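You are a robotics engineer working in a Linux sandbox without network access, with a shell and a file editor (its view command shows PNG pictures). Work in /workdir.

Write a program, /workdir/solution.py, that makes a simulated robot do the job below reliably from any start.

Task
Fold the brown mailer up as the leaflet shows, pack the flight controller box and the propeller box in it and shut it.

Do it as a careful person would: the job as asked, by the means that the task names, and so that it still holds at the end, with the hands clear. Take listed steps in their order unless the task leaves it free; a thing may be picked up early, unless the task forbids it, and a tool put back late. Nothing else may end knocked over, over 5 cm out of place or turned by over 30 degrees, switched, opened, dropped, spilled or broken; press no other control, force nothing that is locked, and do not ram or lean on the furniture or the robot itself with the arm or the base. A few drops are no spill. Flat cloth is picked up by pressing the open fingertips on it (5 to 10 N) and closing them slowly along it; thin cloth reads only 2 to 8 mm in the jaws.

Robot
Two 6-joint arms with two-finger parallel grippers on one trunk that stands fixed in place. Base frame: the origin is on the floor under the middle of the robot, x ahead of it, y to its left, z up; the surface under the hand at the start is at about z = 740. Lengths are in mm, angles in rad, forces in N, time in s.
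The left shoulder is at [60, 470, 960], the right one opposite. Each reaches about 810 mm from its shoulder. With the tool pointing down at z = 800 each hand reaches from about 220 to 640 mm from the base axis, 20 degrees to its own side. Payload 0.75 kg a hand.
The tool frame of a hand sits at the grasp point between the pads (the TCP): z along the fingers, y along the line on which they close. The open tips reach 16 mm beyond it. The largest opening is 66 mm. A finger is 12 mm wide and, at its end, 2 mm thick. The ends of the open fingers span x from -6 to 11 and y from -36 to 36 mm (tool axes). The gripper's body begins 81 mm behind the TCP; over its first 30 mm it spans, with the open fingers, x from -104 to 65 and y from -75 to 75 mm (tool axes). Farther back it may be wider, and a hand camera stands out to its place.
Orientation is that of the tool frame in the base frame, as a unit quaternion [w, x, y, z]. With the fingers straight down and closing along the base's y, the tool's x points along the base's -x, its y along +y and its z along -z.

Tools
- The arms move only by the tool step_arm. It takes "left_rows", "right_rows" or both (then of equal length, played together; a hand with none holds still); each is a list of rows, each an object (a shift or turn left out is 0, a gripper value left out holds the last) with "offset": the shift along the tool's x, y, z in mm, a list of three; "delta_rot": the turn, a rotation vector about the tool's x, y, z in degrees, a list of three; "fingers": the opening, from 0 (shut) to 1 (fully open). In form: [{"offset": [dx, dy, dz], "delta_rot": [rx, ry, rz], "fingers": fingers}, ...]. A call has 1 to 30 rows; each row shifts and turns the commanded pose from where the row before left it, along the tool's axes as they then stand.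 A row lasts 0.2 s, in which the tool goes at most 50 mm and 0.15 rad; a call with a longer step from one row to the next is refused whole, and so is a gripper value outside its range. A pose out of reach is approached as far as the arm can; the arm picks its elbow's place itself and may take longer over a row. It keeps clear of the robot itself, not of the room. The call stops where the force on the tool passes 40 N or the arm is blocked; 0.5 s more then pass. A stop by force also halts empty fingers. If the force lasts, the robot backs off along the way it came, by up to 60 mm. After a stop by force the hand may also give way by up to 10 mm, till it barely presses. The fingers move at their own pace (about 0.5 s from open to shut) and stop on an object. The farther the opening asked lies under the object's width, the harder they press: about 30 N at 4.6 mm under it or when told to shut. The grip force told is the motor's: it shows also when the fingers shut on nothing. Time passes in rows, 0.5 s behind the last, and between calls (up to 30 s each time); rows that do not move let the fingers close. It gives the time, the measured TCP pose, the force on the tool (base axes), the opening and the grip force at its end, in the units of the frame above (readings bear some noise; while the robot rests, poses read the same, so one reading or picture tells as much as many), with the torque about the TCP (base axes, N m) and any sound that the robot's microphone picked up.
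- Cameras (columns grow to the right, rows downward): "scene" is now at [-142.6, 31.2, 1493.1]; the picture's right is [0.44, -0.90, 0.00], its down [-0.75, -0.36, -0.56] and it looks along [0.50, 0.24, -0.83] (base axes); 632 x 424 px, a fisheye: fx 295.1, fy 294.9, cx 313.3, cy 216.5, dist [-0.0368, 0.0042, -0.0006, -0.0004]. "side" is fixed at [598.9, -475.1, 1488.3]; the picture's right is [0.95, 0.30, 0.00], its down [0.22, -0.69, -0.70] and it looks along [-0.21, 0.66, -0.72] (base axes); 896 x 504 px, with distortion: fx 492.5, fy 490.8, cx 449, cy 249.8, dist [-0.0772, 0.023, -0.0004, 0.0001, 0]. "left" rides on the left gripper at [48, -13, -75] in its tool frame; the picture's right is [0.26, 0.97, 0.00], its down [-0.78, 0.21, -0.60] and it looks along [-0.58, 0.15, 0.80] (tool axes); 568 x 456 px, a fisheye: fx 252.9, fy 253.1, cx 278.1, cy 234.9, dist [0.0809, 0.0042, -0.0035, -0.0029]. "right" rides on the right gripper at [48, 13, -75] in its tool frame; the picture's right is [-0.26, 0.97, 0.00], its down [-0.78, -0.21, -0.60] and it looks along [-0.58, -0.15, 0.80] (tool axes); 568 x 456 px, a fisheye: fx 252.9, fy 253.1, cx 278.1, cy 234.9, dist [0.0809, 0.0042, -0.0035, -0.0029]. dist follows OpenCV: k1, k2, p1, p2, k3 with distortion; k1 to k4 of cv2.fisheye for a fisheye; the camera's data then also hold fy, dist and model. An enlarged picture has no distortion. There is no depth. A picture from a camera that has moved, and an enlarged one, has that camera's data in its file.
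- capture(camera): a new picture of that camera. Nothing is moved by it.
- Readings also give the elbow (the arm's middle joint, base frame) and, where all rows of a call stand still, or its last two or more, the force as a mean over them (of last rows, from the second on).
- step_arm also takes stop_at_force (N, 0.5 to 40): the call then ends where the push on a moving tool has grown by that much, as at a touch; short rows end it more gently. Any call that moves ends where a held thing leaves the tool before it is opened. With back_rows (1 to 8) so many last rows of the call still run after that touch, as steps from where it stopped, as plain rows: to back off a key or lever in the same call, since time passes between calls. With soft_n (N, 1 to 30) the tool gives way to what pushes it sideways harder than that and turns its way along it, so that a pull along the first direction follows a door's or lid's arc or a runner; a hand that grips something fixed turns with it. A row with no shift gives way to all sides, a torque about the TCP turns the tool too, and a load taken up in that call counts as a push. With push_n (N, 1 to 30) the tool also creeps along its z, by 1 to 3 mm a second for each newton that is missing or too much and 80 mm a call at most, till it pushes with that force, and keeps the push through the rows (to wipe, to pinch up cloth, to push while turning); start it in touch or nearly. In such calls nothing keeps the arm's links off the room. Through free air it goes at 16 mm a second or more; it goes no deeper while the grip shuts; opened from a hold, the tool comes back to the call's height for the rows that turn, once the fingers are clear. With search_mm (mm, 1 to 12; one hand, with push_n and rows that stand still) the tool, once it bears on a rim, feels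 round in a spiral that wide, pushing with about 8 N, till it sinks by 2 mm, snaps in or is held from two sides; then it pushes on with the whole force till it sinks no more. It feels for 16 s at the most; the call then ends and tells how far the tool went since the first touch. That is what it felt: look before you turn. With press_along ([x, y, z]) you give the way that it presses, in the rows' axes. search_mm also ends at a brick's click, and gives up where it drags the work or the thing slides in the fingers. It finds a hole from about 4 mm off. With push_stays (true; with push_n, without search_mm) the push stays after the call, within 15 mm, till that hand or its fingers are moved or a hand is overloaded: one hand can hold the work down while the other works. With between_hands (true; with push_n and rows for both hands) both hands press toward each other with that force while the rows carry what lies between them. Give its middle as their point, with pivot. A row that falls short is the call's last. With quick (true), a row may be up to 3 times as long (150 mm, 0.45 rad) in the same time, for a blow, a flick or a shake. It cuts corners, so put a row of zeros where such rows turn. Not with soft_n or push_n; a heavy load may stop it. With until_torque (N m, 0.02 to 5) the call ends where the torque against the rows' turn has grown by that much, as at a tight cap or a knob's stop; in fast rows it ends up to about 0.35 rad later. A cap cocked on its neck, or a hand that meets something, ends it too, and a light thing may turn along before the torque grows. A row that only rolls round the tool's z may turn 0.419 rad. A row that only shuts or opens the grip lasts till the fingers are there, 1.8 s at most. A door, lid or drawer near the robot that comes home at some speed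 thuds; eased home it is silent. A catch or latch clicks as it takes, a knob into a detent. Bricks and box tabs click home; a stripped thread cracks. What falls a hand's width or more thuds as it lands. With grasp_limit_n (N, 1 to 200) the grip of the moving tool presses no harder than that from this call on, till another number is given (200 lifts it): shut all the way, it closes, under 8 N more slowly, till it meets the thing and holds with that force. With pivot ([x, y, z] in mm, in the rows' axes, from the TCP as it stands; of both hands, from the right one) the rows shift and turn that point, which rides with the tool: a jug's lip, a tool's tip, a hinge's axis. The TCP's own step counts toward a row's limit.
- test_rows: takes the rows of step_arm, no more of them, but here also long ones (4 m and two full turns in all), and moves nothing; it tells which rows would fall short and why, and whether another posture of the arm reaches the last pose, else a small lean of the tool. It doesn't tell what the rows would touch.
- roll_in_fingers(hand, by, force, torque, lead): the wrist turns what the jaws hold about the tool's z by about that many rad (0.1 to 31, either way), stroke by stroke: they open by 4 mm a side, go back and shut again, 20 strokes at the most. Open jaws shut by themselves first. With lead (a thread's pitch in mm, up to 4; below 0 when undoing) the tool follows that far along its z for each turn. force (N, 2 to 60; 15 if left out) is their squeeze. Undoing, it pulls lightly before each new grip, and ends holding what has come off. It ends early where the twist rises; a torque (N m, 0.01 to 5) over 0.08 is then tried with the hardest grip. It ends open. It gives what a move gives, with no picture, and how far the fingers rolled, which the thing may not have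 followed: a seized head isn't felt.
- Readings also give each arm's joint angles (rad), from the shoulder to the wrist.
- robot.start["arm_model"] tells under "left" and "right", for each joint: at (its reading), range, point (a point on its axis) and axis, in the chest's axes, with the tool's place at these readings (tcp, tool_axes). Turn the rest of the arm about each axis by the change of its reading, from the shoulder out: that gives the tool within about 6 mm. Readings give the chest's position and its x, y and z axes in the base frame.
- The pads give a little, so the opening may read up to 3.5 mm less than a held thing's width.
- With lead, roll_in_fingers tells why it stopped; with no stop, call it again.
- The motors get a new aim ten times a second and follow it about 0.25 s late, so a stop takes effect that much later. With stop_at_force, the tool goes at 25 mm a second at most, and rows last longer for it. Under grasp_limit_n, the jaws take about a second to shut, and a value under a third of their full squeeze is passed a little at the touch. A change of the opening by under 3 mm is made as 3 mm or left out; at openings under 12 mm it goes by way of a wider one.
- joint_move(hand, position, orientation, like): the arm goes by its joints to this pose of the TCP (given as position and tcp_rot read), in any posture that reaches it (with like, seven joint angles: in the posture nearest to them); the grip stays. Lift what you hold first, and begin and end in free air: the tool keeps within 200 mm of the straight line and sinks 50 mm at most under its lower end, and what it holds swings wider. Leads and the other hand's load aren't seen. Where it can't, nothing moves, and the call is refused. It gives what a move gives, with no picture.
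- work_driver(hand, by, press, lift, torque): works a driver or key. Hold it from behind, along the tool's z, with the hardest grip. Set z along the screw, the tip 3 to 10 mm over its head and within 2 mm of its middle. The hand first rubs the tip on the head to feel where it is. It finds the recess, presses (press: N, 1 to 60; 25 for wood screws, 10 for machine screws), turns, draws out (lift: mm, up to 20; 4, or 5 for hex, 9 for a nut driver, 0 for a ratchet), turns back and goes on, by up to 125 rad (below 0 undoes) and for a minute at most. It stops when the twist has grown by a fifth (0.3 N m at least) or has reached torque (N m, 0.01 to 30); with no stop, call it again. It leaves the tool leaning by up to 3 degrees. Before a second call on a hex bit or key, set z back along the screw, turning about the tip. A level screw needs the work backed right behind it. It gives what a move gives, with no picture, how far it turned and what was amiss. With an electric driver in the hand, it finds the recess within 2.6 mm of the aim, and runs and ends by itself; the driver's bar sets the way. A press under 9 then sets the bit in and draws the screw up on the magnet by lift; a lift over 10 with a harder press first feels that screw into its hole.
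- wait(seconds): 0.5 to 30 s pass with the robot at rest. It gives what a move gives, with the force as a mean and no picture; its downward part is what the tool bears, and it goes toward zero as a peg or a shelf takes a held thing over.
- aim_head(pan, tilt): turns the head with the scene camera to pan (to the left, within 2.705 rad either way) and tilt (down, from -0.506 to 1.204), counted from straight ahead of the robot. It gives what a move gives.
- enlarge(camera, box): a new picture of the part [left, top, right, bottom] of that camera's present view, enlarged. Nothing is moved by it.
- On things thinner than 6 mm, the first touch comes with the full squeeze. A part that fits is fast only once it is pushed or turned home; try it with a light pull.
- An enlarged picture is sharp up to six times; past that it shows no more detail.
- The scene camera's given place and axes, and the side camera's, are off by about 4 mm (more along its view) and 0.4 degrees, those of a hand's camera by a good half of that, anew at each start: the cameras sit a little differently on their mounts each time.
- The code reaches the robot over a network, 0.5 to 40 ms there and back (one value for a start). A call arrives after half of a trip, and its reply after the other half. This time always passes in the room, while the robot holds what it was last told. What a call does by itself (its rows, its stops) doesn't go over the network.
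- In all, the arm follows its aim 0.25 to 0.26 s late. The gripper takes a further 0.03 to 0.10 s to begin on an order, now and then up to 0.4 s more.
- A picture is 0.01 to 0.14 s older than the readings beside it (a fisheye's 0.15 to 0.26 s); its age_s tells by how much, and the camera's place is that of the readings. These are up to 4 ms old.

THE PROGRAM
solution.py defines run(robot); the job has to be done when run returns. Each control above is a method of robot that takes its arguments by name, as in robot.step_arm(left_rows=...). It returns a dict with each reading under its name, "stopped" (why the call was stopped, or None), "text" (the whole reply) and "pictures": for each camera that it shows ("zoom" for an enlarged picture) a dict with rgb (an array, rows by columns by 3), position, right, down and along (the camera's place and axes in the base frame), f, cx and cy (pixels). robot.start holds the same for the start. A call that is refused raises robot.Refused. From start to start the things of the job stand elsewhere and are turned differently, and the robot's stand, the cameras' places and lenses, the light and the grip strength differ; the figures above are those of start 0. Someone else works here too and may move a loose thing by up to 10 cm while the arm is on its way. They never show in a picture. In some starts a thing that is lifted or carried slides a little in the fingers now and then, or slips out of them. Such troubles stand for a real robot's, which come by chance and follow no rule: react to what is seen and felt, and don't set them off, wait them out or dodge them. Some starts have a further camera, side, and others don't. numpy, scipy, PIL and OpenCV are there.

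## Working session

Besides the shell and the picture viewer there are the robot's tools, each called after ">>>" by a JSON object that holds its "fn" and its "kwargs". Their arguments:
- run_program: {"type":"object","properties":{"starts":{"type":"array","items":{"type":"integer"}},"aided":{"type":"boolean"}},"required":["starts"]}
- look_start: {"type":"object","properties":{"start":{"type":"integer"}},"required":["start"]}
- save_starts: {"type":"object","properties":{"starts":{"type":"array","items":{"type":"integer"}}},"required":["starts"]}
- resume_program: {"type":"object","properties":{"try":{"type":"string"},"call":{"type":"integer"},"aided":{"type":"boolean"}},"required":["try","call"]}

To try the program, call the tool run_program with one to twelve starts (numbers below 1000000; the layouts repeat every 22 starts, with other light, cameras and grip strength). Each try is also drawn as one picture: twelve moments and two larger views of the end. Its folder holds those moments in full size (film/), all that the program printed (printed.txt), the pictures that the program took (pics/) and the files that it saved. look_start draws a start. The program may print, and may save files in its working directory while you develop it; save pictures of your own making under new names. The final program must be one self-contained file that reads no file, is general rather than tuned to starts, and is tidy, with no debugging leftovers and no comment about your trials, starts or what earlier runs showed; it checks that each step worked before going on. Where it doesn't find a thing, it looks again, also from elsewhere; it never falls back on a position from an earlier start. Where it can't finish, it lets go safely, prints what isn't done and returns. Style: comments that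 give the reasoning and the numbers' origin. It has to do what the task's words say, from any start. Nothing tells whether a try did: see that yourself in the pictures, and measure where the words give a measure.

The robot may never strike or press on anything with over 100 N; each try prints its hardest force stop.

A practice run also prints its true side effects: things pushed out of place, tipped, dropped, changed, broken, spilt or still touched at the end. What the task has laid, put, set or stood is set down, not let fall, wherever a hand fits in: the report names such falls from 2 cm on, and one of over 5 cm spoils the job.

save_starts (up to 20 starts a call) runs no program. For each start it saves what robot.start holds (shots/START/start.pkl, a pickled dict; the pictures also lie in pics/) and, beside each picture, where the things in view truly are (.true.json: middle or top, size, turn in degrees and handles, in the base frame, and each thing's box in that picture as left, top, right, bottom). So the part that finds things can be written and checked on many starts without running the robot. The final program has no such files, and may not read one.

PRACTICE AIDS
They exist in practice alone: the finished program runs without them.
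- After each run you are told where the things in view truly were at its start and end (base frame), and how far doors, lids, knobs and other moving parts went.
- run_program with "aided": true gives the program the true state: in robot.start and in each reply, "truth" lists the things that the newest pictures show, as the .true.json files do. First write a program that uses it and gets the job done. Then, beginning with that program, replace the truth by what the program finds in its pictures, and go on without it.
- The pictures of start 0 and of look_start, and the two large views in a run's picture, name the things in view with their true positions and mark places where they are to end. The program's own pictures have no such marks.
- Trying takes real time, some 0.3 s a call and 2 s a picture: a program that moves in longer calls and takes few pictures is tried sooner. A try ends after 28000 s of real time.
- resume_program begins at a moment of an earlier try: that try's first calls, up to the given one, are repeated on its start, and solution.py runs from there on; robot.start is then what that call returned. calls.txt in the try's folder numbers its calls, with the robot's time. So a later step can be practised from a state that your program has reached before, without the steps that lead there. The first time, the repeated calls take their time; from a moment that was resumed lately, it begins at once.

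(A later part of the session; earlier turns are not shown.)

```bash
cd /workdir; ls; ls src dev bak; wc -l src/*.py dev/*.py; cp -r src bak/src_0150; cat src/a_geom.py src/b_arm.py
```

```text
__pycache__
bak
dev
pics
runs
shots
solution.py
src
start0
view
bak:
src_0055
src_2345

dev:
b.sh
cal.pkl
cam.py
dry.py
e1.py
e2.py
e3.py
e4.py
flat.py
geo0.py
grip.py
h.py
id1.py
id2.py
id3.py
id4.py
id5.py
id6.py
id7.py
l.sh
lay.py
lib.py
lib2.py
mk.sh
mont.py
p1.py
p10.py
p2.py
p3.py
p4.py
p5.py
p6.py
p7.py
p8.py
p9.py
plan.py
prim.py
r.sh
sim.py
t0.py
t1.py
t2.py
t3.py
t4.py
t5.py
ts.py
v.sh
v1.py
v2.py
vt.py

src:
a_geom.py
b_arm.py
c_card.py
d_eyes.py
e_work.py
f_fold.py
    70 src/a_geom.py
   211 src/b_arm.py
    95 src/c_card.py
   321 src/d_eyes.py
   123 src/e_work.py
   220 src/f_fold.py
    26 dev/cam.py
    34 dev/dry.py
    28 dev/e1.py
    29 dev/e2.py
    34 dev/e3.py
    28 dev/e4.py
    37 dev/flat.py
    19 dev/geo0.py
    16 dev/grip.py
    89 dev/h.py
    22 dev/id1.py
    19 dev/id2.py
    35 dev/id3.py
    21 dev/id4.py
    16 dev/id5.py
    36 dev/id6.py
    34 dev/id7.py
     9 dev/lay.py
   134 dev/lib.py
    60 dev/lib2.py
    14 dev/mont.py
     8 dev/p1.py
    15 dev/p10.py
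     9 dev/p2.py
     5 dev/p3.py
    23 dev/p4.py
    14 dev/p5.py
     7 dev/p6.py
    33 dev/p7.py
    19 dev/p8.py
    24 dev/p9.py
    99 dev/plan.py
    18 dev/prim.py
   152 dev/sim.py
     9 dev/t0.py
     3 dev/t1.py
     3 dev/t2.py
    13 dev/t3.py
    11 dev/t4.py
     5 dev/t5.py
    25 dev/ts.py
    19 dev/v1.py
     9 dev/v2.py
    18 dev/vt.py
  2321 total
import re

import numpy as np
import cv2
from scipy.ndimage import gaussian_filter, map_coordinates
from scipy.spatial.transform import Rotation

# ---------------------------------------------------------------------------------------------
# Small geometry helpers. Lengths are in mm; angles that describe the card or a hand's attitude
# are in degrees, joint angles in rad.
# ---------------------------------------------------------------------------------------------
X, Y, Z = np.eye(3)
TABLE = 740.0


class Trouble(Exception):
    """A step did not work and cannot be put right."""


class Snag(Trouble):
    """A step did not work this time. The hands draw back, and it is tried again."""


def vec(*numbers):
    return np.array(numbers, float)


def unit(v):
    return v / np.linalg.norm(v)


def cos(degrees):
    return np.cos(np.radians(degrees))


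def sin(degrees):
    return np.sin(np.radians(degrees))


def wrap(degrees):
    return (degrees + 180) % 360 - 180


def blend(at, table):
    """Linear interpolation in a table that maps numbers to tuples."""
    return tuple(np.interp(at, list(table), column) for column in zip(*table.values()))


def turn(rotvec):
    """Rotation matrix of a rotation vector in rad (Rodrigues)."""
    x, y, z = rotvec
    a = np.sqrt(x * x + y * y + z * z) + 1e-12
    k = np.array([[0, -z, y], [z, 0, -x], [-y, x, 0]]) / a
    return np.eye(3) + np.sin(a) * k + (1 - np.cos(a)) * k @ k


def about(axis, degrees):
    return turn(axis * np.radians(degrees))


def rotvec_of(matrix):
    return Rotation.from_matrix(matrix).as_rotvec()


def attitude(azimuth, lean, spin):
    """Tool axes for a hand whose body leans by `lean` from the vertical toward `azimuth`.
    Before it leans, its fingers point down and its camera lies toward `spin`."""
    upright = about(Z, spin) @ np.diag([1.0, -1.0, -1.0])
    return about(vec(-sin(azimuth), cos(azimuth), 0), lean) @ upright


# ---------------------------------------------------------------------------------------------
# The arms. All poses are those of the point midway between the fingertips.
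# ---------------------------------------------------------------------------------------------
TIP = 16.0                                  # fingertips beyond the TCP
OPEN = 66.0                                 # largest opening
UPPER_ARM, FOREARM, HAND = vec(60, 0, 300), 300.0, 200.0 + TIP   # from robot.start["arm_model"]
# Joints: waist, shoulder, elbow, forearm roll, wrist pitch, wrist spin. The elbow and the wrist
# pitch are kept bent one way, which makes the inverse kinematics unique.
JOINT_RANGE = np.array([[-3.0, 3.0], [-1.8, 1.205], [0.3, 3.08], [-3.0, 3.0], [0.12, 2.17], [-3.02, 3.02]])
# The joints are springs with friction, and they sag. These figures (N m/rad; mrad; mrad per N m
# of gravity torque) come from comparing commanded with read joint angles.
STIFFNESS = vec(58, 330, 180, 40, 110, 10)
DRAG, DRAG_UNDER_LOAD = vec(4.5, 0.3, 5.4, 2, 1.7, 3.8), vec(0, 1.4, 0.5, 0, 0, 0)
SAG = vec(0, 1.6, 1.7, 0, 5.8, 0)


class Pose:
    """A waypoint: fingertip place, tool axes, opening (None keeps it) and the force to exert."""

    def __init__(self, place, axes, gap=None, force=(0, 0, 0)):
        self.place, self.axes, self.gap = np.array(place, float), axes, gap
        self.force = np.array(force, float)


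class Arm:
    """Kinematics of one arm, its calibration, and what it has last been told."""

    def __init__(self, name, reading):
        self.name, self.side = name, (1 if name == "right" else -1)
        self.shoulder = vec(60, -470 * self.side, 960)
        self.zero = np.zeros(6)             # true joint angles less the read ones
        self.restart(reading)

    def chain(self, q):
        """Fingertip place, tool axes, Jacobian and gravity torques at the joint angles q."""
        waist = turn(Z * self.side * q[0])
        upper = waist @ turn(Y * q[1])
        elbow = self.shoulder + upper @ UPPER_ARM
        fore = upper @ turn(Y * q[2]) @ turn(Z * self.side * q[3])
        wrist = elbow + FOREARM * fore[:, 2]
        axes = fore @ turn(Y * q[4]) @ turn(Z * self.side * q[5])
        tip = wrist + HAND * axes[:, 2]
        spins = np.array([self.side * Z, waist[:, 1], waist[:, 1],
                          self.side * fore[:, 2], fore[:, 1], self.side * axes[:, 2]])
        pivots = np.array([self.shoulder, self.shoulder, elbow, wrist, wrist, wrist])
        jacobian = np.hstack([np.cross(spins, tip - pivots), spins]).T
        lifts = np.cross(spins, Z)
        torque = np.zeros(6)
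        for joints, place, weight in ((2, elbow, 4), (3, wrist, 8), (6, wrist + 100 * axes[:, 2], 9)):
            torque[:joints] += weight * np.sum(lifts * (place - pivots), axis=1)[:joints] / 1000
        return tip, axes, jacobian, torque

    def solve(self, place, axes):
        """Joint angles that give this pose, or None if it is too far off."""
        d = place - HAND * axes[:, 2] - self.shoulder
        upper, crook = np.linalg.norm(UPPER_ARM), np.arctan2(UPPER_ARM[0], UPPER_ARM[2])
        c = (d @ d - upper ** 2 - FOREARM ** 2) / (2 * upper * FOREARM)
        if abs(c) > 1:
            return None
        bend, waist = np.arccos(c), np.arctan2(d[1], d[0])
        shoulder = (np.arctan2(np.hypot(d[0], d[1]), d[2]) - crook
                    - np.arctan2(FOREARM * np.sin(bend), upper + FOREARM * c))
        m = (turn(Z * waist) @ turn(Y * (shoulder + bend + crook))).T @ axes
        return vec(self.side * waist, shoulder, bend + crook, self.side * np.arctan2(m[1, 2], m[0, 2]),
                   np.arccos(np.clip(m[2, 2], -1, 1)), self.side * np.arctan2(m[2, 1], -m[2, 0]))

    def joints_for(self, place, axes, margin=0.0):
        """Joint readings that put the hand truly at this pose, or None if it is out of reach."""
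        q = self.solve(place, axes)
        if q is None:
            return None
        q = q - self.zero
        inside = np.all(q > JOINT_RANGE[:, 0] + margin) and np.all(q < JOINT_RANGE[:, 1] - margin)
        return q if inside else None

    def read_pose(self, reading):
        w, x, y, z = reading[self.name + "_tcp_rot"]
        axes = Rotation.from_quat([x, y, z, w]).as_matrix()
        return np.array(reading[self.name + "_position"]) + TIP * axes[:, 2], axes

    def read_joints(self, reading):
        """The joint angles, refined by the pose reading, which is given with more digits."""
        q = np.delete(reading[self.name + "_joint angles"], 2)
        place, axes = self.read_pose(reading)
        tip, tool, jacobian, _ = self.chain(q)
        miss = np.r_[place - tip, 200 * rotvec_of(axes @ tool.T)]
        jacobian = jacobian * vec(1, 1, 1, 200, 200, 200)[:, None]
        return q + np.linalg.solve(jacobian.T @ jacobian + 400 * np.eye(6), jacobian.T @ miss)

    def true_pose(self, q):
        return self.chain(q + self.zero)[:2]

    def restart(self, reading):
        """Take the hand's present pose as the one that it was told to go to."""
        self.q, self.play, self.force = self.read_joints(reading), np.zeros(6), np.zeros(3)
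        self.command = self.read_pose(reading)

    def aim(self):
        """The pose to command so that the soft joints come to rest at self.q and push with self.force."""
        _, _, jacobian, torque = self.chain(self.q)
        lead = (DRAG + DRAG_UNDER_LOAD * np.abs(torque)) * self.play - SAG * torque
        lead = lead + jacobian[:3].T @ self.force / STIFFNESS
        return self.chain(self.q + lead / 1000)[:2]

    def row_to(self, q, force, gap):
        """The row of step_arm that takes the hand on to the joint angles q."""
        # A joint's friction turns round as soon as it is driven 2 mrad the other way.
        drive = q - self.q + self.chain(q)[2][:3].T @ (force - self.force) / STIFFNESS / 1000
        self.q, self.force, self.play = q, force, np.clip(self.play + drive / 0.002, -1, 1)
        (from_place, from_axes), (place, axes) = self.command, self.aim()
        self.command = place, axes
        shift = place - TIP * axes[:, 2] - from_place + TIP * from_axes[:, 2]
        row = {"offset": (from_axes.T @ shift).tolist(),
               "delta_rot": np.degrees(rotvec_of(from_axes.T @ axes)).tolist()}
        if gap is not None:
            row["fingers"] = float(np.clip(gap / OPEN, 0, 1))
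        return row

    def trim(self, reading):
        """In free air, what the hand is off its aim is an error in our record of the command."""
        place, axes = self.read_pose(reading)
        want_place, want_axes = self.chain(self.q)[:2]
        slip = axes @ want_axes.T
        self.command = place + slip @ (self.command[0] - want_place), slip @ self.command[1]
        self.q = self.read_joints(reading)

    def way_to(self, pose, shares):
        """Joint angles along a straight line to the pose. In a large turn the tool's attitude follows
        the joints, so that none of them is wound past its stop."""
        start, start_axes = self.true_pose(self.q)
        end = self.joints_for(pose.place, pose.axes)
        swing = rotvec_of(pose.axes @ start_axes.T)
        way = []
        for share in shares if end is not None else ():
            between = self.q + share * (end - self.q)
            by_joints = np.abs(end - self.q)[3:].max() > 0.8
            axes = self.true_pose(between)[1] if by_joints else turn(share * swing) @ start_axes
            q = self.joints_for(start + share * (pose.place - start), axes)
            way.append(q if q is not None else between)
        if not way:
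            raise Trouble(f"the {self.name} hand cannot reach {np.round(pose.place)}")
        return way


class Hands:
    """Moves both arms along waypoints that are given in the base frame."""

    def __init__(self, robot):
        self.robot, self.reading, self.clicks = robot, robot.start, 0
        self.left, self.right = Arm("left", robot.start), Arm("right", robot.start)

    def other(self, arm):
        return self.left if arm is self.right else self.right

    def where(self, arm):
        """The true pose of the hand, from the last reading."""
        return arm.true_pose(arm.read_joints(self.reading))

    def gap(self, arm):
        return self.reading[arm.name + "_finger_gap"]

    def wait(self, seconds):
        self.reading = self.robot.wait(seconds=seconds)

    def move(self, paths, step=32.0, trim=(), again=3, **options):
        """paths maps arms to lists of waypoints, which the arms pass in step with each other; step is
        the travel per row (0.2 s). The arms in trim end in free air."""
        rows, heading_for = {arm: [] for arm in paths}, []
        for k in range(max(map(len, paths.values()))):
            goals = {arm: path[min(k, len(path) - 1)] for arm, path in paths.items()}
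            count = max(self.rows_needed(arm, goal, step) for arm, goal in goals.items())
            shares = np.arange(1, count + 1) / count
            heading_for += [k] * count
            for arm, goal in goals.items():
                before = arm.force
                for share, q in zip(shares, arm.way_to(goal, shares)):
                    rows[arm].append(arm.row_to(q, before + share * (goal.force - before), goal.gap))
        for first in range(0, len(heading_for), 30):    # a call takes 30 rows
            part = {arm.name + "_rows": rows[arm][first:first + 30] for arm in rows}
            self.reading = self.robot.step_arm(**part, **options)
            self.clicks += sum(line.count("click") for line in re.findall(r"heard:.*", self.reading["text"]))
            why = self.reading["stopped"]
            if why:
                # After a stop, both arms are told to stay where they are, so a holding hand goes slack.
                holding = {arm: [Pose(*arm.true_pose(arm.q), force=arm.force)]
                           for arm in (self.left, self.right) if arm not in paths and arm.force.any()}
                self.left.restart(self.reading)
                self.right.restart(self.reading)
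                if "left the tool" not in why or not again:
                    raise Snag(why)
                # Card that merely passes between the fingers is taken for a thing that was let slip.
                if holding:
                    self.move(holding)
                k = heading_for[min(first + int(re.search(r"row (\d+)", why)[1]), len(heading_for)) - 1]
                rest = {arm: path[min(k, len(path) - 1):] for arm, path in paths.items()}
                return self.move(rest, step, trim, again - 1, **options)
        for arm in trim:
            arm.trim(self.reading)

    @staticmethod
    def rows_needed(arm, goal, step):
        """Rows of at most `step` mm, 0.11 rad and 5 N leave room for the lead within a row's limits.
        No joint turns more than 0.2 rad in a row, so that the robot keeps the posture that we reckon with."""
        way = [arm.q] + arm.way_to(goal, np.arange(1, 9) / 8)
        poses = [arm.chain(q)[:2] for q in way]
        need = max(np.linalg.norm(goal.force - arm.force) / 5, 8 * np.abs(np.diff(way, axis=0)).max() / 0.2)
        for (p0, r0), (p1, r1) in zip(poses, poses[1:]):
            need = max(need, 8 * np.linalg.norm(p1 - p0) / step, 8 * np.linalg.norm(rotvec_of(r1 @ r0.T)) / 0.11)
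        return max(1, int(np.ceil(need - 0.05)))
```

```bash
cd /workdir; cat src/c_card.py src/d_eyes.py
```

```text
# ---------------------------------------------------------------------------------------------
# The mailer. Its frame has the origin on the table under the middle of the base, x to the right,
# y toward the lid and z up. The outlines were measured in enlarged pictures of the flat blank.
# ---------------------------------------------------------------------------------------------
CARD = 2.8                                  # thickness; the creases lie in its middle
WALL_Y, EAR_X, SIDE_X, WING_X = 56.5, 90.0, 93.3, 82.3     # creases on the flat blank
LID_Y, FLAP_Y, TOP_X, INNER_X = 119.4, 229.0, 156.4, 163.1
EAR_END, INNER_END, WING_END, FLAP_END = 142.5, 224.0, 136.0, 286.0
HEIGHT = LID_Y - WALL_Y


class Panel:
    """A flat piece of the blank: the panel that it hangs on, its crease and its outline."""

    def __init__(self, parent, crease_at, outward, outline):
        self.parent, self.pivot = parent, vec(*crease_at, CARD / 2)
        self.axis = np.cross(vec(*outward, 0), Z)       # a positive turn folds it up and inward
        self.outline = np.array(outline, float)


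def blank():
    def mirrored(half):
        return half + [(-x, y) for x, y in reversed(half)]

    panels = {
        "base": Panel(None, (0, 0), (0, 0), mirrored([(SIDE_X, -WALL_Y), (SIDE_X, WALL_Y)])),
        "front": Panel("base", (0, -WALL_Y), (0, -1), mirrored(
            [(3, -109.9), (7, -112.4), (10, -LID_Y), (EAR_X, -LID_Y), (EAR_X, -WALL_Y)])),
        "back": Panel("base", (0, WALL_Y), (0, 1), mirrored([(EAR_X, WALL_Y), (EAR_X, LID_Y)])),
        "lid": Panel("back", (0, LID_Y), (0, 1), mirrored([(WING_X, LID_Y), (WING_X, FLAP_Y)])),
        "flap": Panel("lid", (0, FLAP_Y), (0, 1), mirrored(
            [(77.5, FLAP_Y), (77.5, 262), (75.7, 271), (70.5, 279), (62.7, 284), (53.5, FLAP_END)])),
    }
    ear = [(EAR_X, 59.8), (138.5, 59.8), (EAR_END, 64), (EAR_END, 101.7), (117, 115.8), (EAR_X, 117.5)]
    inner = [(INNER_X, 54), (INNER_END, 51.2), (INNER_END, 40), (227.3, 38), (227.3, 20), (INNER_END, 18.5)]
    wing = [(WING_X, 122.5), (92, 124), (102, 129.5), (115, 141), (127, 155), (WING_END, 168.5),
            (WING_END, 203.5), (WING_X, 222.5)]
    for side, s in (("left", -1), ("right", 1)):
        def add(name, parent, x, outline):
            panels[f"{side} {name}"] = Panel(parent, (s * x, 0), (s, 0), [(s * u, v) for u, v in outline])

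        add("front ear", "front", EAR_X, [(x, -y) for x, y in ear])
        add("back ear", "back", EAR_X, ear)
        add("outer", "base", SIDE_X, [(SIDE_X, -58), (TOP_X, -58), (TOP_X, 58), (SIDE_X, 58)])
        add("top", side + " outer", TOP_X, [(TOP_X, -54.2), (INNER_X, -54.2), (INNER_X, 54.2), (TOP_X, 54.2)])
        add("inner", side + " top", INNER_X, inner + [(x, -y) for x, y in reversed(inner)])
        add("wing", "lid", WING_X, wing)
    return panels


PANELS = blank()
CREASES = [name for name in PANELS if name != "base"]


def carried_by(name):
    return [name] + [far for child in CREASES if PANELS[child].parent == name for far in carried_by(child)]


CARRIED = {name: carried_by(name) for name in CREASES}      # the panels that turn with each crease


class Mailer:
    """Where the mailer lies and how far each crease is folded."""

    def __init__(self, x, y, heading, angles=None):
        self.origin, self.heading = vec(x, y, TABLE), heading   # heading: where its x axis points
        self.angles = dict.fromkeys(CREASES, 0.0) | (angles or {})

    @property
    def axes(self):
        return about(Z, self.heading)

    def local(self, place):
        return self.axes.T @ (place - self.origin)

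    def pose(self, place, axes, gap=None, force=(0, 0, 0)):
        """A waypoint that is given in the mailer's frame."""
        frame = self.axes
        return Pose(self.origin + frame @ place, frame @ axes, gap, frame @ np.array(force, float))

    def panel_frames(self):
        """For each panel the rotation and shift that take it from the flat blank to the base frame."""
        frames = {"base": (self.axes, self.origin)}
        for name in CREASES:
            panel = PANELS[name]
            rotation, shift = frames[panel.parent]
            fold = about(panel.axis, self.angles[name])
            frames[name] = rotation @ fold, shift + rotation @ (panel.pivot - fold @ panel.pivot)
        return frames

    def corners(self):
        """Each panel's outline in the base frame."""
        return {name: np.c_[PANELS[name].outline, np.full(len(PANELS[name].outline), CARD / 2)] @ rotation.T + shift
                for name, (rotation, shift) in self.panel_frames().items()}

# ---------------------------------------------------------------------------------------------
# Seeing. The mailer's outline is fitted to the edges in the pictures. While the blank lies flat it
# also serves as a target that calibrates the joints and the cameras' mounts.
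# ---------------------------------------------------------------------------------------------
# Spread of the unknowns: per arm six joint zeros and the camera's mount (shift, turn), then the
# head camera's mount. The joint zeros make up the "2 to 6 degrees" of the robot's description.
ARM_SPREAD = np.r_[0.03, 0.01, 0.01, 0.07, 0.03, 0.07, [2.5] * 3, [0.003] * 3]
SETUP_SPREAD = np.r_[ARM_SPREAD, ARM_SPREAD, [5.0] * 3, [0.007] * 3]
PICTURE_SPREAD = np.r_[[0.3] * 3, [0.001] * 3]          # what is left unexplained in a single picture


class View:
    """A picture with its lens, and the pose that its camera truly had."""

    def __init__(self, picture, arm=None, reading=None):
        self.picture, self.arm = picture, arm
        self.q = arm.read_joints(reading) if arm else None
        self.read_tool = arm.read_pose(reading) if arm else None
        self.rgb = gaussian_filter(picture["rgb"].astype(np.float32), (0.7, 0.7, 0))
        self.warmth = self.rgb[..., 0] - self.rgb[..., 2]      # the card is orange, the room grey
        self.light = self.rgb.mean(axis=2)
        self.columns = slice(24, 30) if arm is None else slice(0, 12) if arm.side < 0 else slice(12, 24)

    def locate(self, setup, slack=np.zeros(6)):
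        """Set the camera's pose; returns how it moves (shift, turn) with each unknown of the setup."""
        told = self.picture
        place, axes = np.array(told["position"]), np.array([told["right"], told["down"], told["along"]]).T
        own = setup[self.columns]
        if self.arm is None:
            place, axes, moves = place + own[:3], turn(own[3:]) @ axes, np.eye(6)
        else:
            read_tip, read_tool = self.read_tool
            tip, tool, jacobian, _ = self.arm.chain(self.q + own[:6])
            place = tip + tool @ (read_tool.T @ (place - read_tip) + own[6:9])
            axes = tool @ turn(own[9:]) @ read_tool.T @ axes
            jacobian[:3] += np.cross(jacobian[3:].T, place - tip).T
            moves = np.hstack([jacobian, np.kron(np.eye(2), tool)])
        self.place, self.axes = place + slack[:3], turn(slack[3:]) @ axes
        return moves

    def project(self, points):
        told = self.picture
        x, y, z = np.moveaxis((points - self.place) @ self.axes, -1, 0)
        if told.get("model") == "fisheye":
            radius = np.hypot(x, y) + 1e-9
            angle = np.arctan2(radius, z)
            scale = angle * np.polyval(np.r_[told["dist"][::-1], 1], angle ** 2) / radius
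        else:
            scale = 1 / np.maximum(z, 1e-3)
        return np.stack([told["cx"] + told["f"] * x * scale,
                         told["cy"] + told.get("fy", told["f"]) * y * scale], axis=-1)

    def shows(self, pixels, border=4):
        height, width = self.light.shape
        return np.all((pixels > border) & (pixels < vec(width, height) - 1 - border), axis=-1)

    @staticmethod
    def sample(image, pixels):
        return map_coordinates(image, [pixels[..., 1], pixels[..., 0]], order=1, mode="nearest")

    def from_above(self, corner, size, step):
        """The colours on a level plane as a map, rows along x and columns along y, from `corner` on."""
        cells = np.indices((int(size[0] / step), int(size[1] / step), 1))[..., 0]
        pixels = self.project(corner + step * np.moveaxis(cells, 0, -1))
        colours = np.dstack([self.sample(self.rgb[..., k], pixels) for k in range(3)])
        return colours * self.shows(pixels, 0)[..., None]


def inside(outline, points, margin=0.0):
    """Which points lie within the outline's convex hull, or up to `margin` outside it."""
    hull = cv2.convexHull(outline.astype(np.float32))[:, 0]
    sides = np.roll(hull, -1, axis=0) - hull
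    normals = np.c_[sides[:, 1], -sides[:, 0]] / np.linalg.norm(sides, axis=1)[:, None]
    return (points @ normals.T - np.sum(hull * normals, axis=1)).max(axis=-1) < margin


def rim_points(panel, spacing=5.0):
    """Points along a panel's outline on the flat blank, with the direction out of the panel at each."""
    points, normals = [], []
    corners = panel.outline
    sense = np.sign(cv2.contourArea(corners.astype(np.float32), oriented=True))
    for a, b in zip(corners, np.roll(corners, -1, axis=0)):
        count = int(np.linalg.norm(b - a) / spacing) if np.linalg.norm(b - a) > 8 else 0
        for share in (np.arange(count) + 0.5) / max(count, 1):
            points.append(vec(*(a + share * (b - a)), CARD / 2))
            normals.append(sense * np.cross(unit(vec(*(b - a), 0)), Z))
    return np.array(points), np.array(normals)


RIMS = {name: rim_points(panel) for name, panel in PANELS.items()}


def depth_of_card(frames, eye, points):
    """For the ray from the eye through each point: at what multiple of that way it first meets card."""
    nearest = np.full(len(points), np.inf)
    for name, (rotation, shift) in frames.items():
        start, rays = (eye - shift) @ rotation, (points - eye) @ rotation
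        share = (CARD / 2 - start[2]) / (rays[:, 2] + 1e-12)
        hit = (share > 0) & inside(PANELS[name].outline, start[:2] + share[:, None] * rays[:, :2], 0.3)
        nearest = np.where(hit, np.minimum(nearest, share), nearest)
    return nearest


class Edges:
    """The parts of the mailer's outline that a view should show, and where the picture has them."""

    def __init__(self, mailer, view, names=PANELS):
        frames = mailer.panel_frames()
        owner, points, outward, across = [], [], [], []
        for name in names:
            rotation, shift = frames[name]
            owner += [name] * len(RIMS[name][0])
            points.append(RIMS[name][0] @ rotation.T + shift)
            outward.append(RIMS[name][1] @ rotation.T)
            across.append(np.tile(rotation[:, 2], (len(points[-1]), 1)))
        points, outward, across = map(np.vstack, (points, outward, across))
        # Of the two corners of a card's edge, the one that lies farther out is its silhouette.
        sight = points - view.place
        distance = np.linalg.norm(sight, axis=1)
        out = np.cross(np.cross(outward, across), sight)
        out *= (np.sign(np.sum(out * outward, axis=1)) / np.linalg.norm(out, axis=1))[:, None]
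        points = points + across * np.sign(np.sum(out * across, axis=1))[:, None] * CARD / 2
        # An edge shows if what lies just beyond it is the room, or other card well behind it.
        beyond = (depth_of_card(frames, view.place, points + 2.5 * out) - 1) * distance
        hidden = (depth_of_card(frames, view.place, points - 1.0 * out) - 1) * distance < -12
        pixels = view.project(points)
        keep = (beyond > 12) & ~hidden & view.shows(pixels)
        self.view, self.owner = view, np.array(owner)[keep]
        self.points, self.pixels, self.on_card = points[keep], pixels[keep], np.isfinite(beyond[keep])
        along = view.project(self.points + np.cross(outward, across)[keep]) - self.pixels
        normals = np.c_[along[:, 1], -along[:, 0]] / np.linalg.norm(along, axis=1)[:, None]
        outwards = np.sum(normals * (view.project(self.points + out[keep]) - self.pixels), axis=1)
        self.normals, self.scale = normals * np.sign(outwards)[:, None], np.abs(outwards)   # px per mm

    def contrast(self, reach):
        """Edge strength across each edge point, every half pixel up to `reach` pixels either way, and
        whether the robot, which is nearly black, is in the way there."""
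        steps = np.arange(-reach - 3, reach + 3.01, 0.5)
        probes = self.pixels[:, None] + steps[None, :, None] * self.normals[:, None]
        warmth, light = View.sample(self.view.warmth, probes), View.sample(self.view.light, probes)
        strength = warmth[:, 4:-8] - warmth[:, 8:-4]
        strength[self.on_card] = 1.5 * np.abs(light[:, 4:-8] - light[:, 8:-4])[self.on_card]
        dark = np.minimum(light[:, 12:], light[:, :-12]) < 45
        return steps[6:-6], strength * ~dark, dark

    def search(self, reach_mm):
        """The offset in pixels of the best edge near each point, and whether there is one."""
        reach = np.clip(reach_mm * self.scale, 2.5, 40)
        steps, strength, _ = self.contrast(int(np.ceil(reach.max(initial=3))))
        nearness = np.maximum(0, 1 - 0.35 * (steps / reach[:, None]) ** 2) * (np.abs(steps) <= reach[:, None])
        rows, best = np.arange(len(reach)), np.clip(np.argmax(strength * nearness, axis=1), 1, len(steps) - 2)
        before, peak, after = (strength[rows, best + k] for k in (-1, 0, 1))
        fine = np.clip((before - after) / np.minimum(before - 2 * peak + after, -1e-6), -2, 2) / 4
        return steps[best] + fine, (peak > 9) & (peak >= before) & (peak >= after)


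def fit(mailer, views, setup, setup_weight, spread, reaches):
    """Least-squares fit of the mailer, and of the setup if its weight (inverse covariance) is given, to
    the edges in the views. spread is how far off each of x, y, heading and the creases may be at first.
    Returns the mailer, the setup, its new weight and the share of the outline that was found."""
    start = np.r_[setup, mailer.origin[:2], mailer.heading, [mailer.angles[c] for c in CREASES],
                  np.zeros(6 * len(views))]
    first_slack = len(start) - 6 * len(views)
    prior = np.diag(np.r_[np.full(30, 1e-7), spread, np.tile(PICTURE_SPREAD, len(views))] ** -2.0)
    if setup_weight is not None:
        prior[:30, :30] = setup_weight
    state = start.copy()
    for reach in reaches:
        mailer = Mailer(*state[30:33], dict(zip(CREASES, state[33:first_slack])))
        frames, blocks, offsets, widths, tally = mailer.panel_frames(), [], [], [], []
        for k, view in enumerate(views):
            slack = slice(first_slack + 6 * k, first_slack + 6 * k + 6)
            moves = view.locate(state[:30], state[slack])
            edges = Edges(mailer, view)
            offset, found = edges.search(reach)
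            # pull: how the edge moves across itself in the picture as its point moves in space
            pull = np.stack([np.sum((view.project(edges.points + 0.1 * axis) - edges.pixels) * edges.normals, axis=1)
                             for axis in (X, Y, Z)], axis=1) / 0.1
            block = np.zeros((len(pull), len(state)))
            block[:, slack] = -np.hstack([pull, np.cross(edges.points - view.place, pull)])
            block[:, view.columns] = block[:, slack] @ moves
            block[:, 30:32] = pull[:, :2]
            block[:, 32] = np.radians(np.cross(edges.points - mailer.origin, pull)[:, 2])
            for column, crease in enumerate(CREASES, 33):
                rotation, shift = frames[crease]
                lever = edges.points - (rotation @ PANELS[crease].pivot + shift)
                swing = np.radians(np.cross(lever, pull) @ (rotation @ PANELS[crease].axis))
                block[:, column] = swing * np.isin(edges.owner, CARRIED[crease])
            blocks.append(block[found])
            offsets.append(offset[found])
            widths.append(np.maximum(0.6, reach * edges.scale[found] / 5))
            clear = ~edges.contrast(1)[2].any(axis=1) & ~edges.on_card
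            tally.append((found & (np.abs(offset) < 1 + edges.scale))[clear])
        block, offset, width = np.vstack(blocks), np.concatenate(offsets), np.concatenate(widths)
        change = np.zeros(len(state))
        for _ in range(6):                  # Cauchy weights keep false edges from pulling
            weight = 1 / (width ** 2 + (offset - block @ change) ** 2) / 2
            normal = prior + (block.T * weight) @ block
            change = np.linalg.solve(normal, prior @ (start - state) + block.T @ (weight * offset))
        state = state + change
    mailer = Mailer(*state[30:33], dict(zip(CREASES, state[33:first_slack])))
    tally = np.concatenate(tally)
    return mailer, state[:30], np.linalg.inv(np.linalg.inv(normal)[:30, :30]), tally.sum() / (len(tally) + 10)


MAP_CORNER, MAP_SIZE, MAP_STEP = vec(-150, -450, TABLE + CARD), (1150, 1250), 4.0


def warmth_map(view):
    """How orange the table looks from above, whatever the brightness, and where it is in sight."""
    colours = view.from_above(MAP_CORNER, MAP_SIZE, MAP_STEP)
    return (colours[..., 0] - colours[..., 2]) / (colours.sum(axis=2) + 30), colours.mean(axis=2) > 45


def spot(mailer, view, shades, headings):
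    """A first guess at the mailer's place: where its silhouette best covers what is card-coloured."""
    (warmth, seen), (grey, orange), half = warmth_map(view), shades, 80
    card = (np.clip(2 * (warmth - grey) / (orange - grey) - 1, -1, 1) * seen).astype(np.float32)
    best = (-np.inf, None)
    for heading in headings:
        shape = np.zeros((2 * half + 1, 2 * half + 1), np.uint8)
        for corners in Mailer(*mailer.origin[:2], heading, mailer.angles).corners().values():
            rays = corners - view.place
            cells = (view.place + rays * (MAP_CORNER[2] - view.place[2]) / rays[:, 2:] - mailer.origin) / MAP_STEP + half
            cv2.fillPoly(shape, [np.round(cells[:, 1::-1]).astype(np.int32)], 1)
        pattern = 2.0 * shape - cv2.dilate(shape, np.ones((13, 13)))
        score = cv2.matchTemplate(card, pattern.astype(np.float32), cv2.TM_CCORR)
        if score.max() > best[0]:
            cell = np.array(np.unravel_index(score.argmax(), score.shape))
            best = score.max(), Mailer(*(MAP_CORNER[:2] + MAP_STEP * (cell + half)), heading, mailer.angles)
    return best[1]


def scan(mailer, view, crease, angles):
    """Of these angles of one crease, the one at which the picture best shows the edges that go with it."""
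    scores = []
    for angle in angles:
        edges = Edges(Mailer(*mailer.origin[:2], mailer.heading, mailer.angles | {crease: angle}), view)
        _, strength, dark = edges.contrast(2)
        scores.append(np.sum((np.minimum(strength.max(axis=1), 30) - 12) * ~dark.any(axis=1)))
    return angles[int(np.argmax(scores))]


class Eyes:
    """Takes pictures and keeps the calibration and the estimate of the mailer up to date."""

    def __init__(self, hands):
        self.hands, self.robot = hands, hands.robot
        self.setup, self.weight = np.zeros(30), np.diag(SETUP_SPREAD ** -2.0)
        self.mailer = self.shades = None
        # The head stays turned this way, so that its camera's error stays the same.
        self.robot.aim_head(pan=0.2, tilt=0.95)
        hands.wait(1)
        self.wide = View(self.robot.capture(camera="scene")["pictures"]["scene"])

    def head_view(self, place, half):
        """An enlarged picture that reaches `half` mm to each side of a place."""
        self.wide.locate(self.setup)
        middle = self.wide.project(place)
        reach = half * self.wide.picture["f"] / np.linalg.norm(place - self.wide.place)
        size = self.wide.light.shape[::-1]
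        box = np.r_[np.clip(middle - reach, 0, size), np.clip(middle + reach, 0, size)]
        view = View(self.robot.enlarge(camera="scene", box=[int(k) for k in box])["pictures"]["zoom"])
        view.locate(self.setup)
        return view

    def hand_view(self, arm):
        view = View(self.robot.capture(camera=arm.name)["pictures"][arm.name], arm, self.hands.reading)
        view.locate(self.setup)
        return view

    def find_blank(self):
        """Look for the flat blank all over the work area. Returns whether its outline was seen."""
        view = self.head_view(vec(400, 150, TABLE), 370)
        # The light may have any cast, so the table's and the card's colour are taken from the work area.
        warmth, seen = (image[95:190, 60:250] for image in warmth_map(view))
        self.shades = np.percentile(warmth[seen], [25, 93])
        guess = spot(Mailer(370, 150, 0), view, self.shades, range(-180, 180, 3))
        self.mailer, _, _, share = fit(guess, [view], self.setup, self.weight,
                                       np.r_[20, 20, 5, np.full(len(CREASES), 0.01)], (12, 8, 5, 3, 2))
        self.mailer.angles = dict.fromkeys(CREASES, 0.0)
        return share > 0.35

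    def calibrate(self, views):
        """Learn the setup from views of the flat blank. Returns whether they agreed with each other."""
        mailer, setup, weight, share = fit(self.mailer, views, self.setup, self.weight,
                                           np.r_[8, 8, 2, np.full(len(CREASES), 0.01)],
                                           (25, 16, 10, 6, 4, 2.5, 2))
        trace("calibrate", share, mailer.origin, mailer.heading, setup[:6] * 1e3, setup[12:18] * 1e3)
        if share > 0.55:
            self.mailer, self.setup, self.weight = Mailer(*mailer.origin[:2], mailer.heading), setup, weight
            self.hands.left.zero, self.hands.right.zero = setup[:6], setup[12:18]
        return share > 0.55

    def look(self, expected=None):
        """See where the mailer lies now, for it may have slid or been moved, and how far the creases
        that have just been worked on are from the angles expected of them."""
        expected = expected or {}
        known = self.mailer
        guess = Mailer(*known.origin[:2], known.heading, known.angles | expected)
        flat = known.angles["back"] == 0
        view = self.head_view(known.origin + known.axes @ (vec(0, 70, 0) if flat else vec(0, 20, 60)), 320 if flat else 250)
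        self.mailer, share = self.match(guess, view, expected)
        trace("look", share, self.mailer.origin[:2], self.mailer.heading, ' '.join(f'{ab(c)}={a:.0f}' for c, a in self.mailer.angles.items() if abs(a) > 2.5))
        if share < 0.35:
            raise Trouble("the mailer is no longer seen")

    def match(self, guess, view, loose):
        spread = np.r_[20, 20, 5, [15 if c in loose else 4 if guess.angles[c] else 1e-6 for c in CREASES]]
        placed = spot(guess, view, self.shades, guess.heading + np.arange(-45, 46, 3))
        results = []
        for mailer in (guess, placed):
            rough = fit(mailer, [view], self.setup, None, np.r_[20, 20, 5, np.full(len(CREASES), 1e-6)], (12, 8, 5))[0]
            mailer = Mailer(*rough.origin[:2], rough.heading, guess.angles)
            for crease in loose:
                mailer.angles[crease] = scan(mailer, view, crease, np.arange(-29.5, 125, 4))
            mailer, _, _, share = fit(mailer, [view], self.setup, None, spread, (5, 3, 2))
            mailer.angles = {c: a if guess.angles[c] else 0.0 for c, a in mailer.angles.items()}
            results.append((mailer, share))
        return max(results, key=lambda result: result[1])
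```

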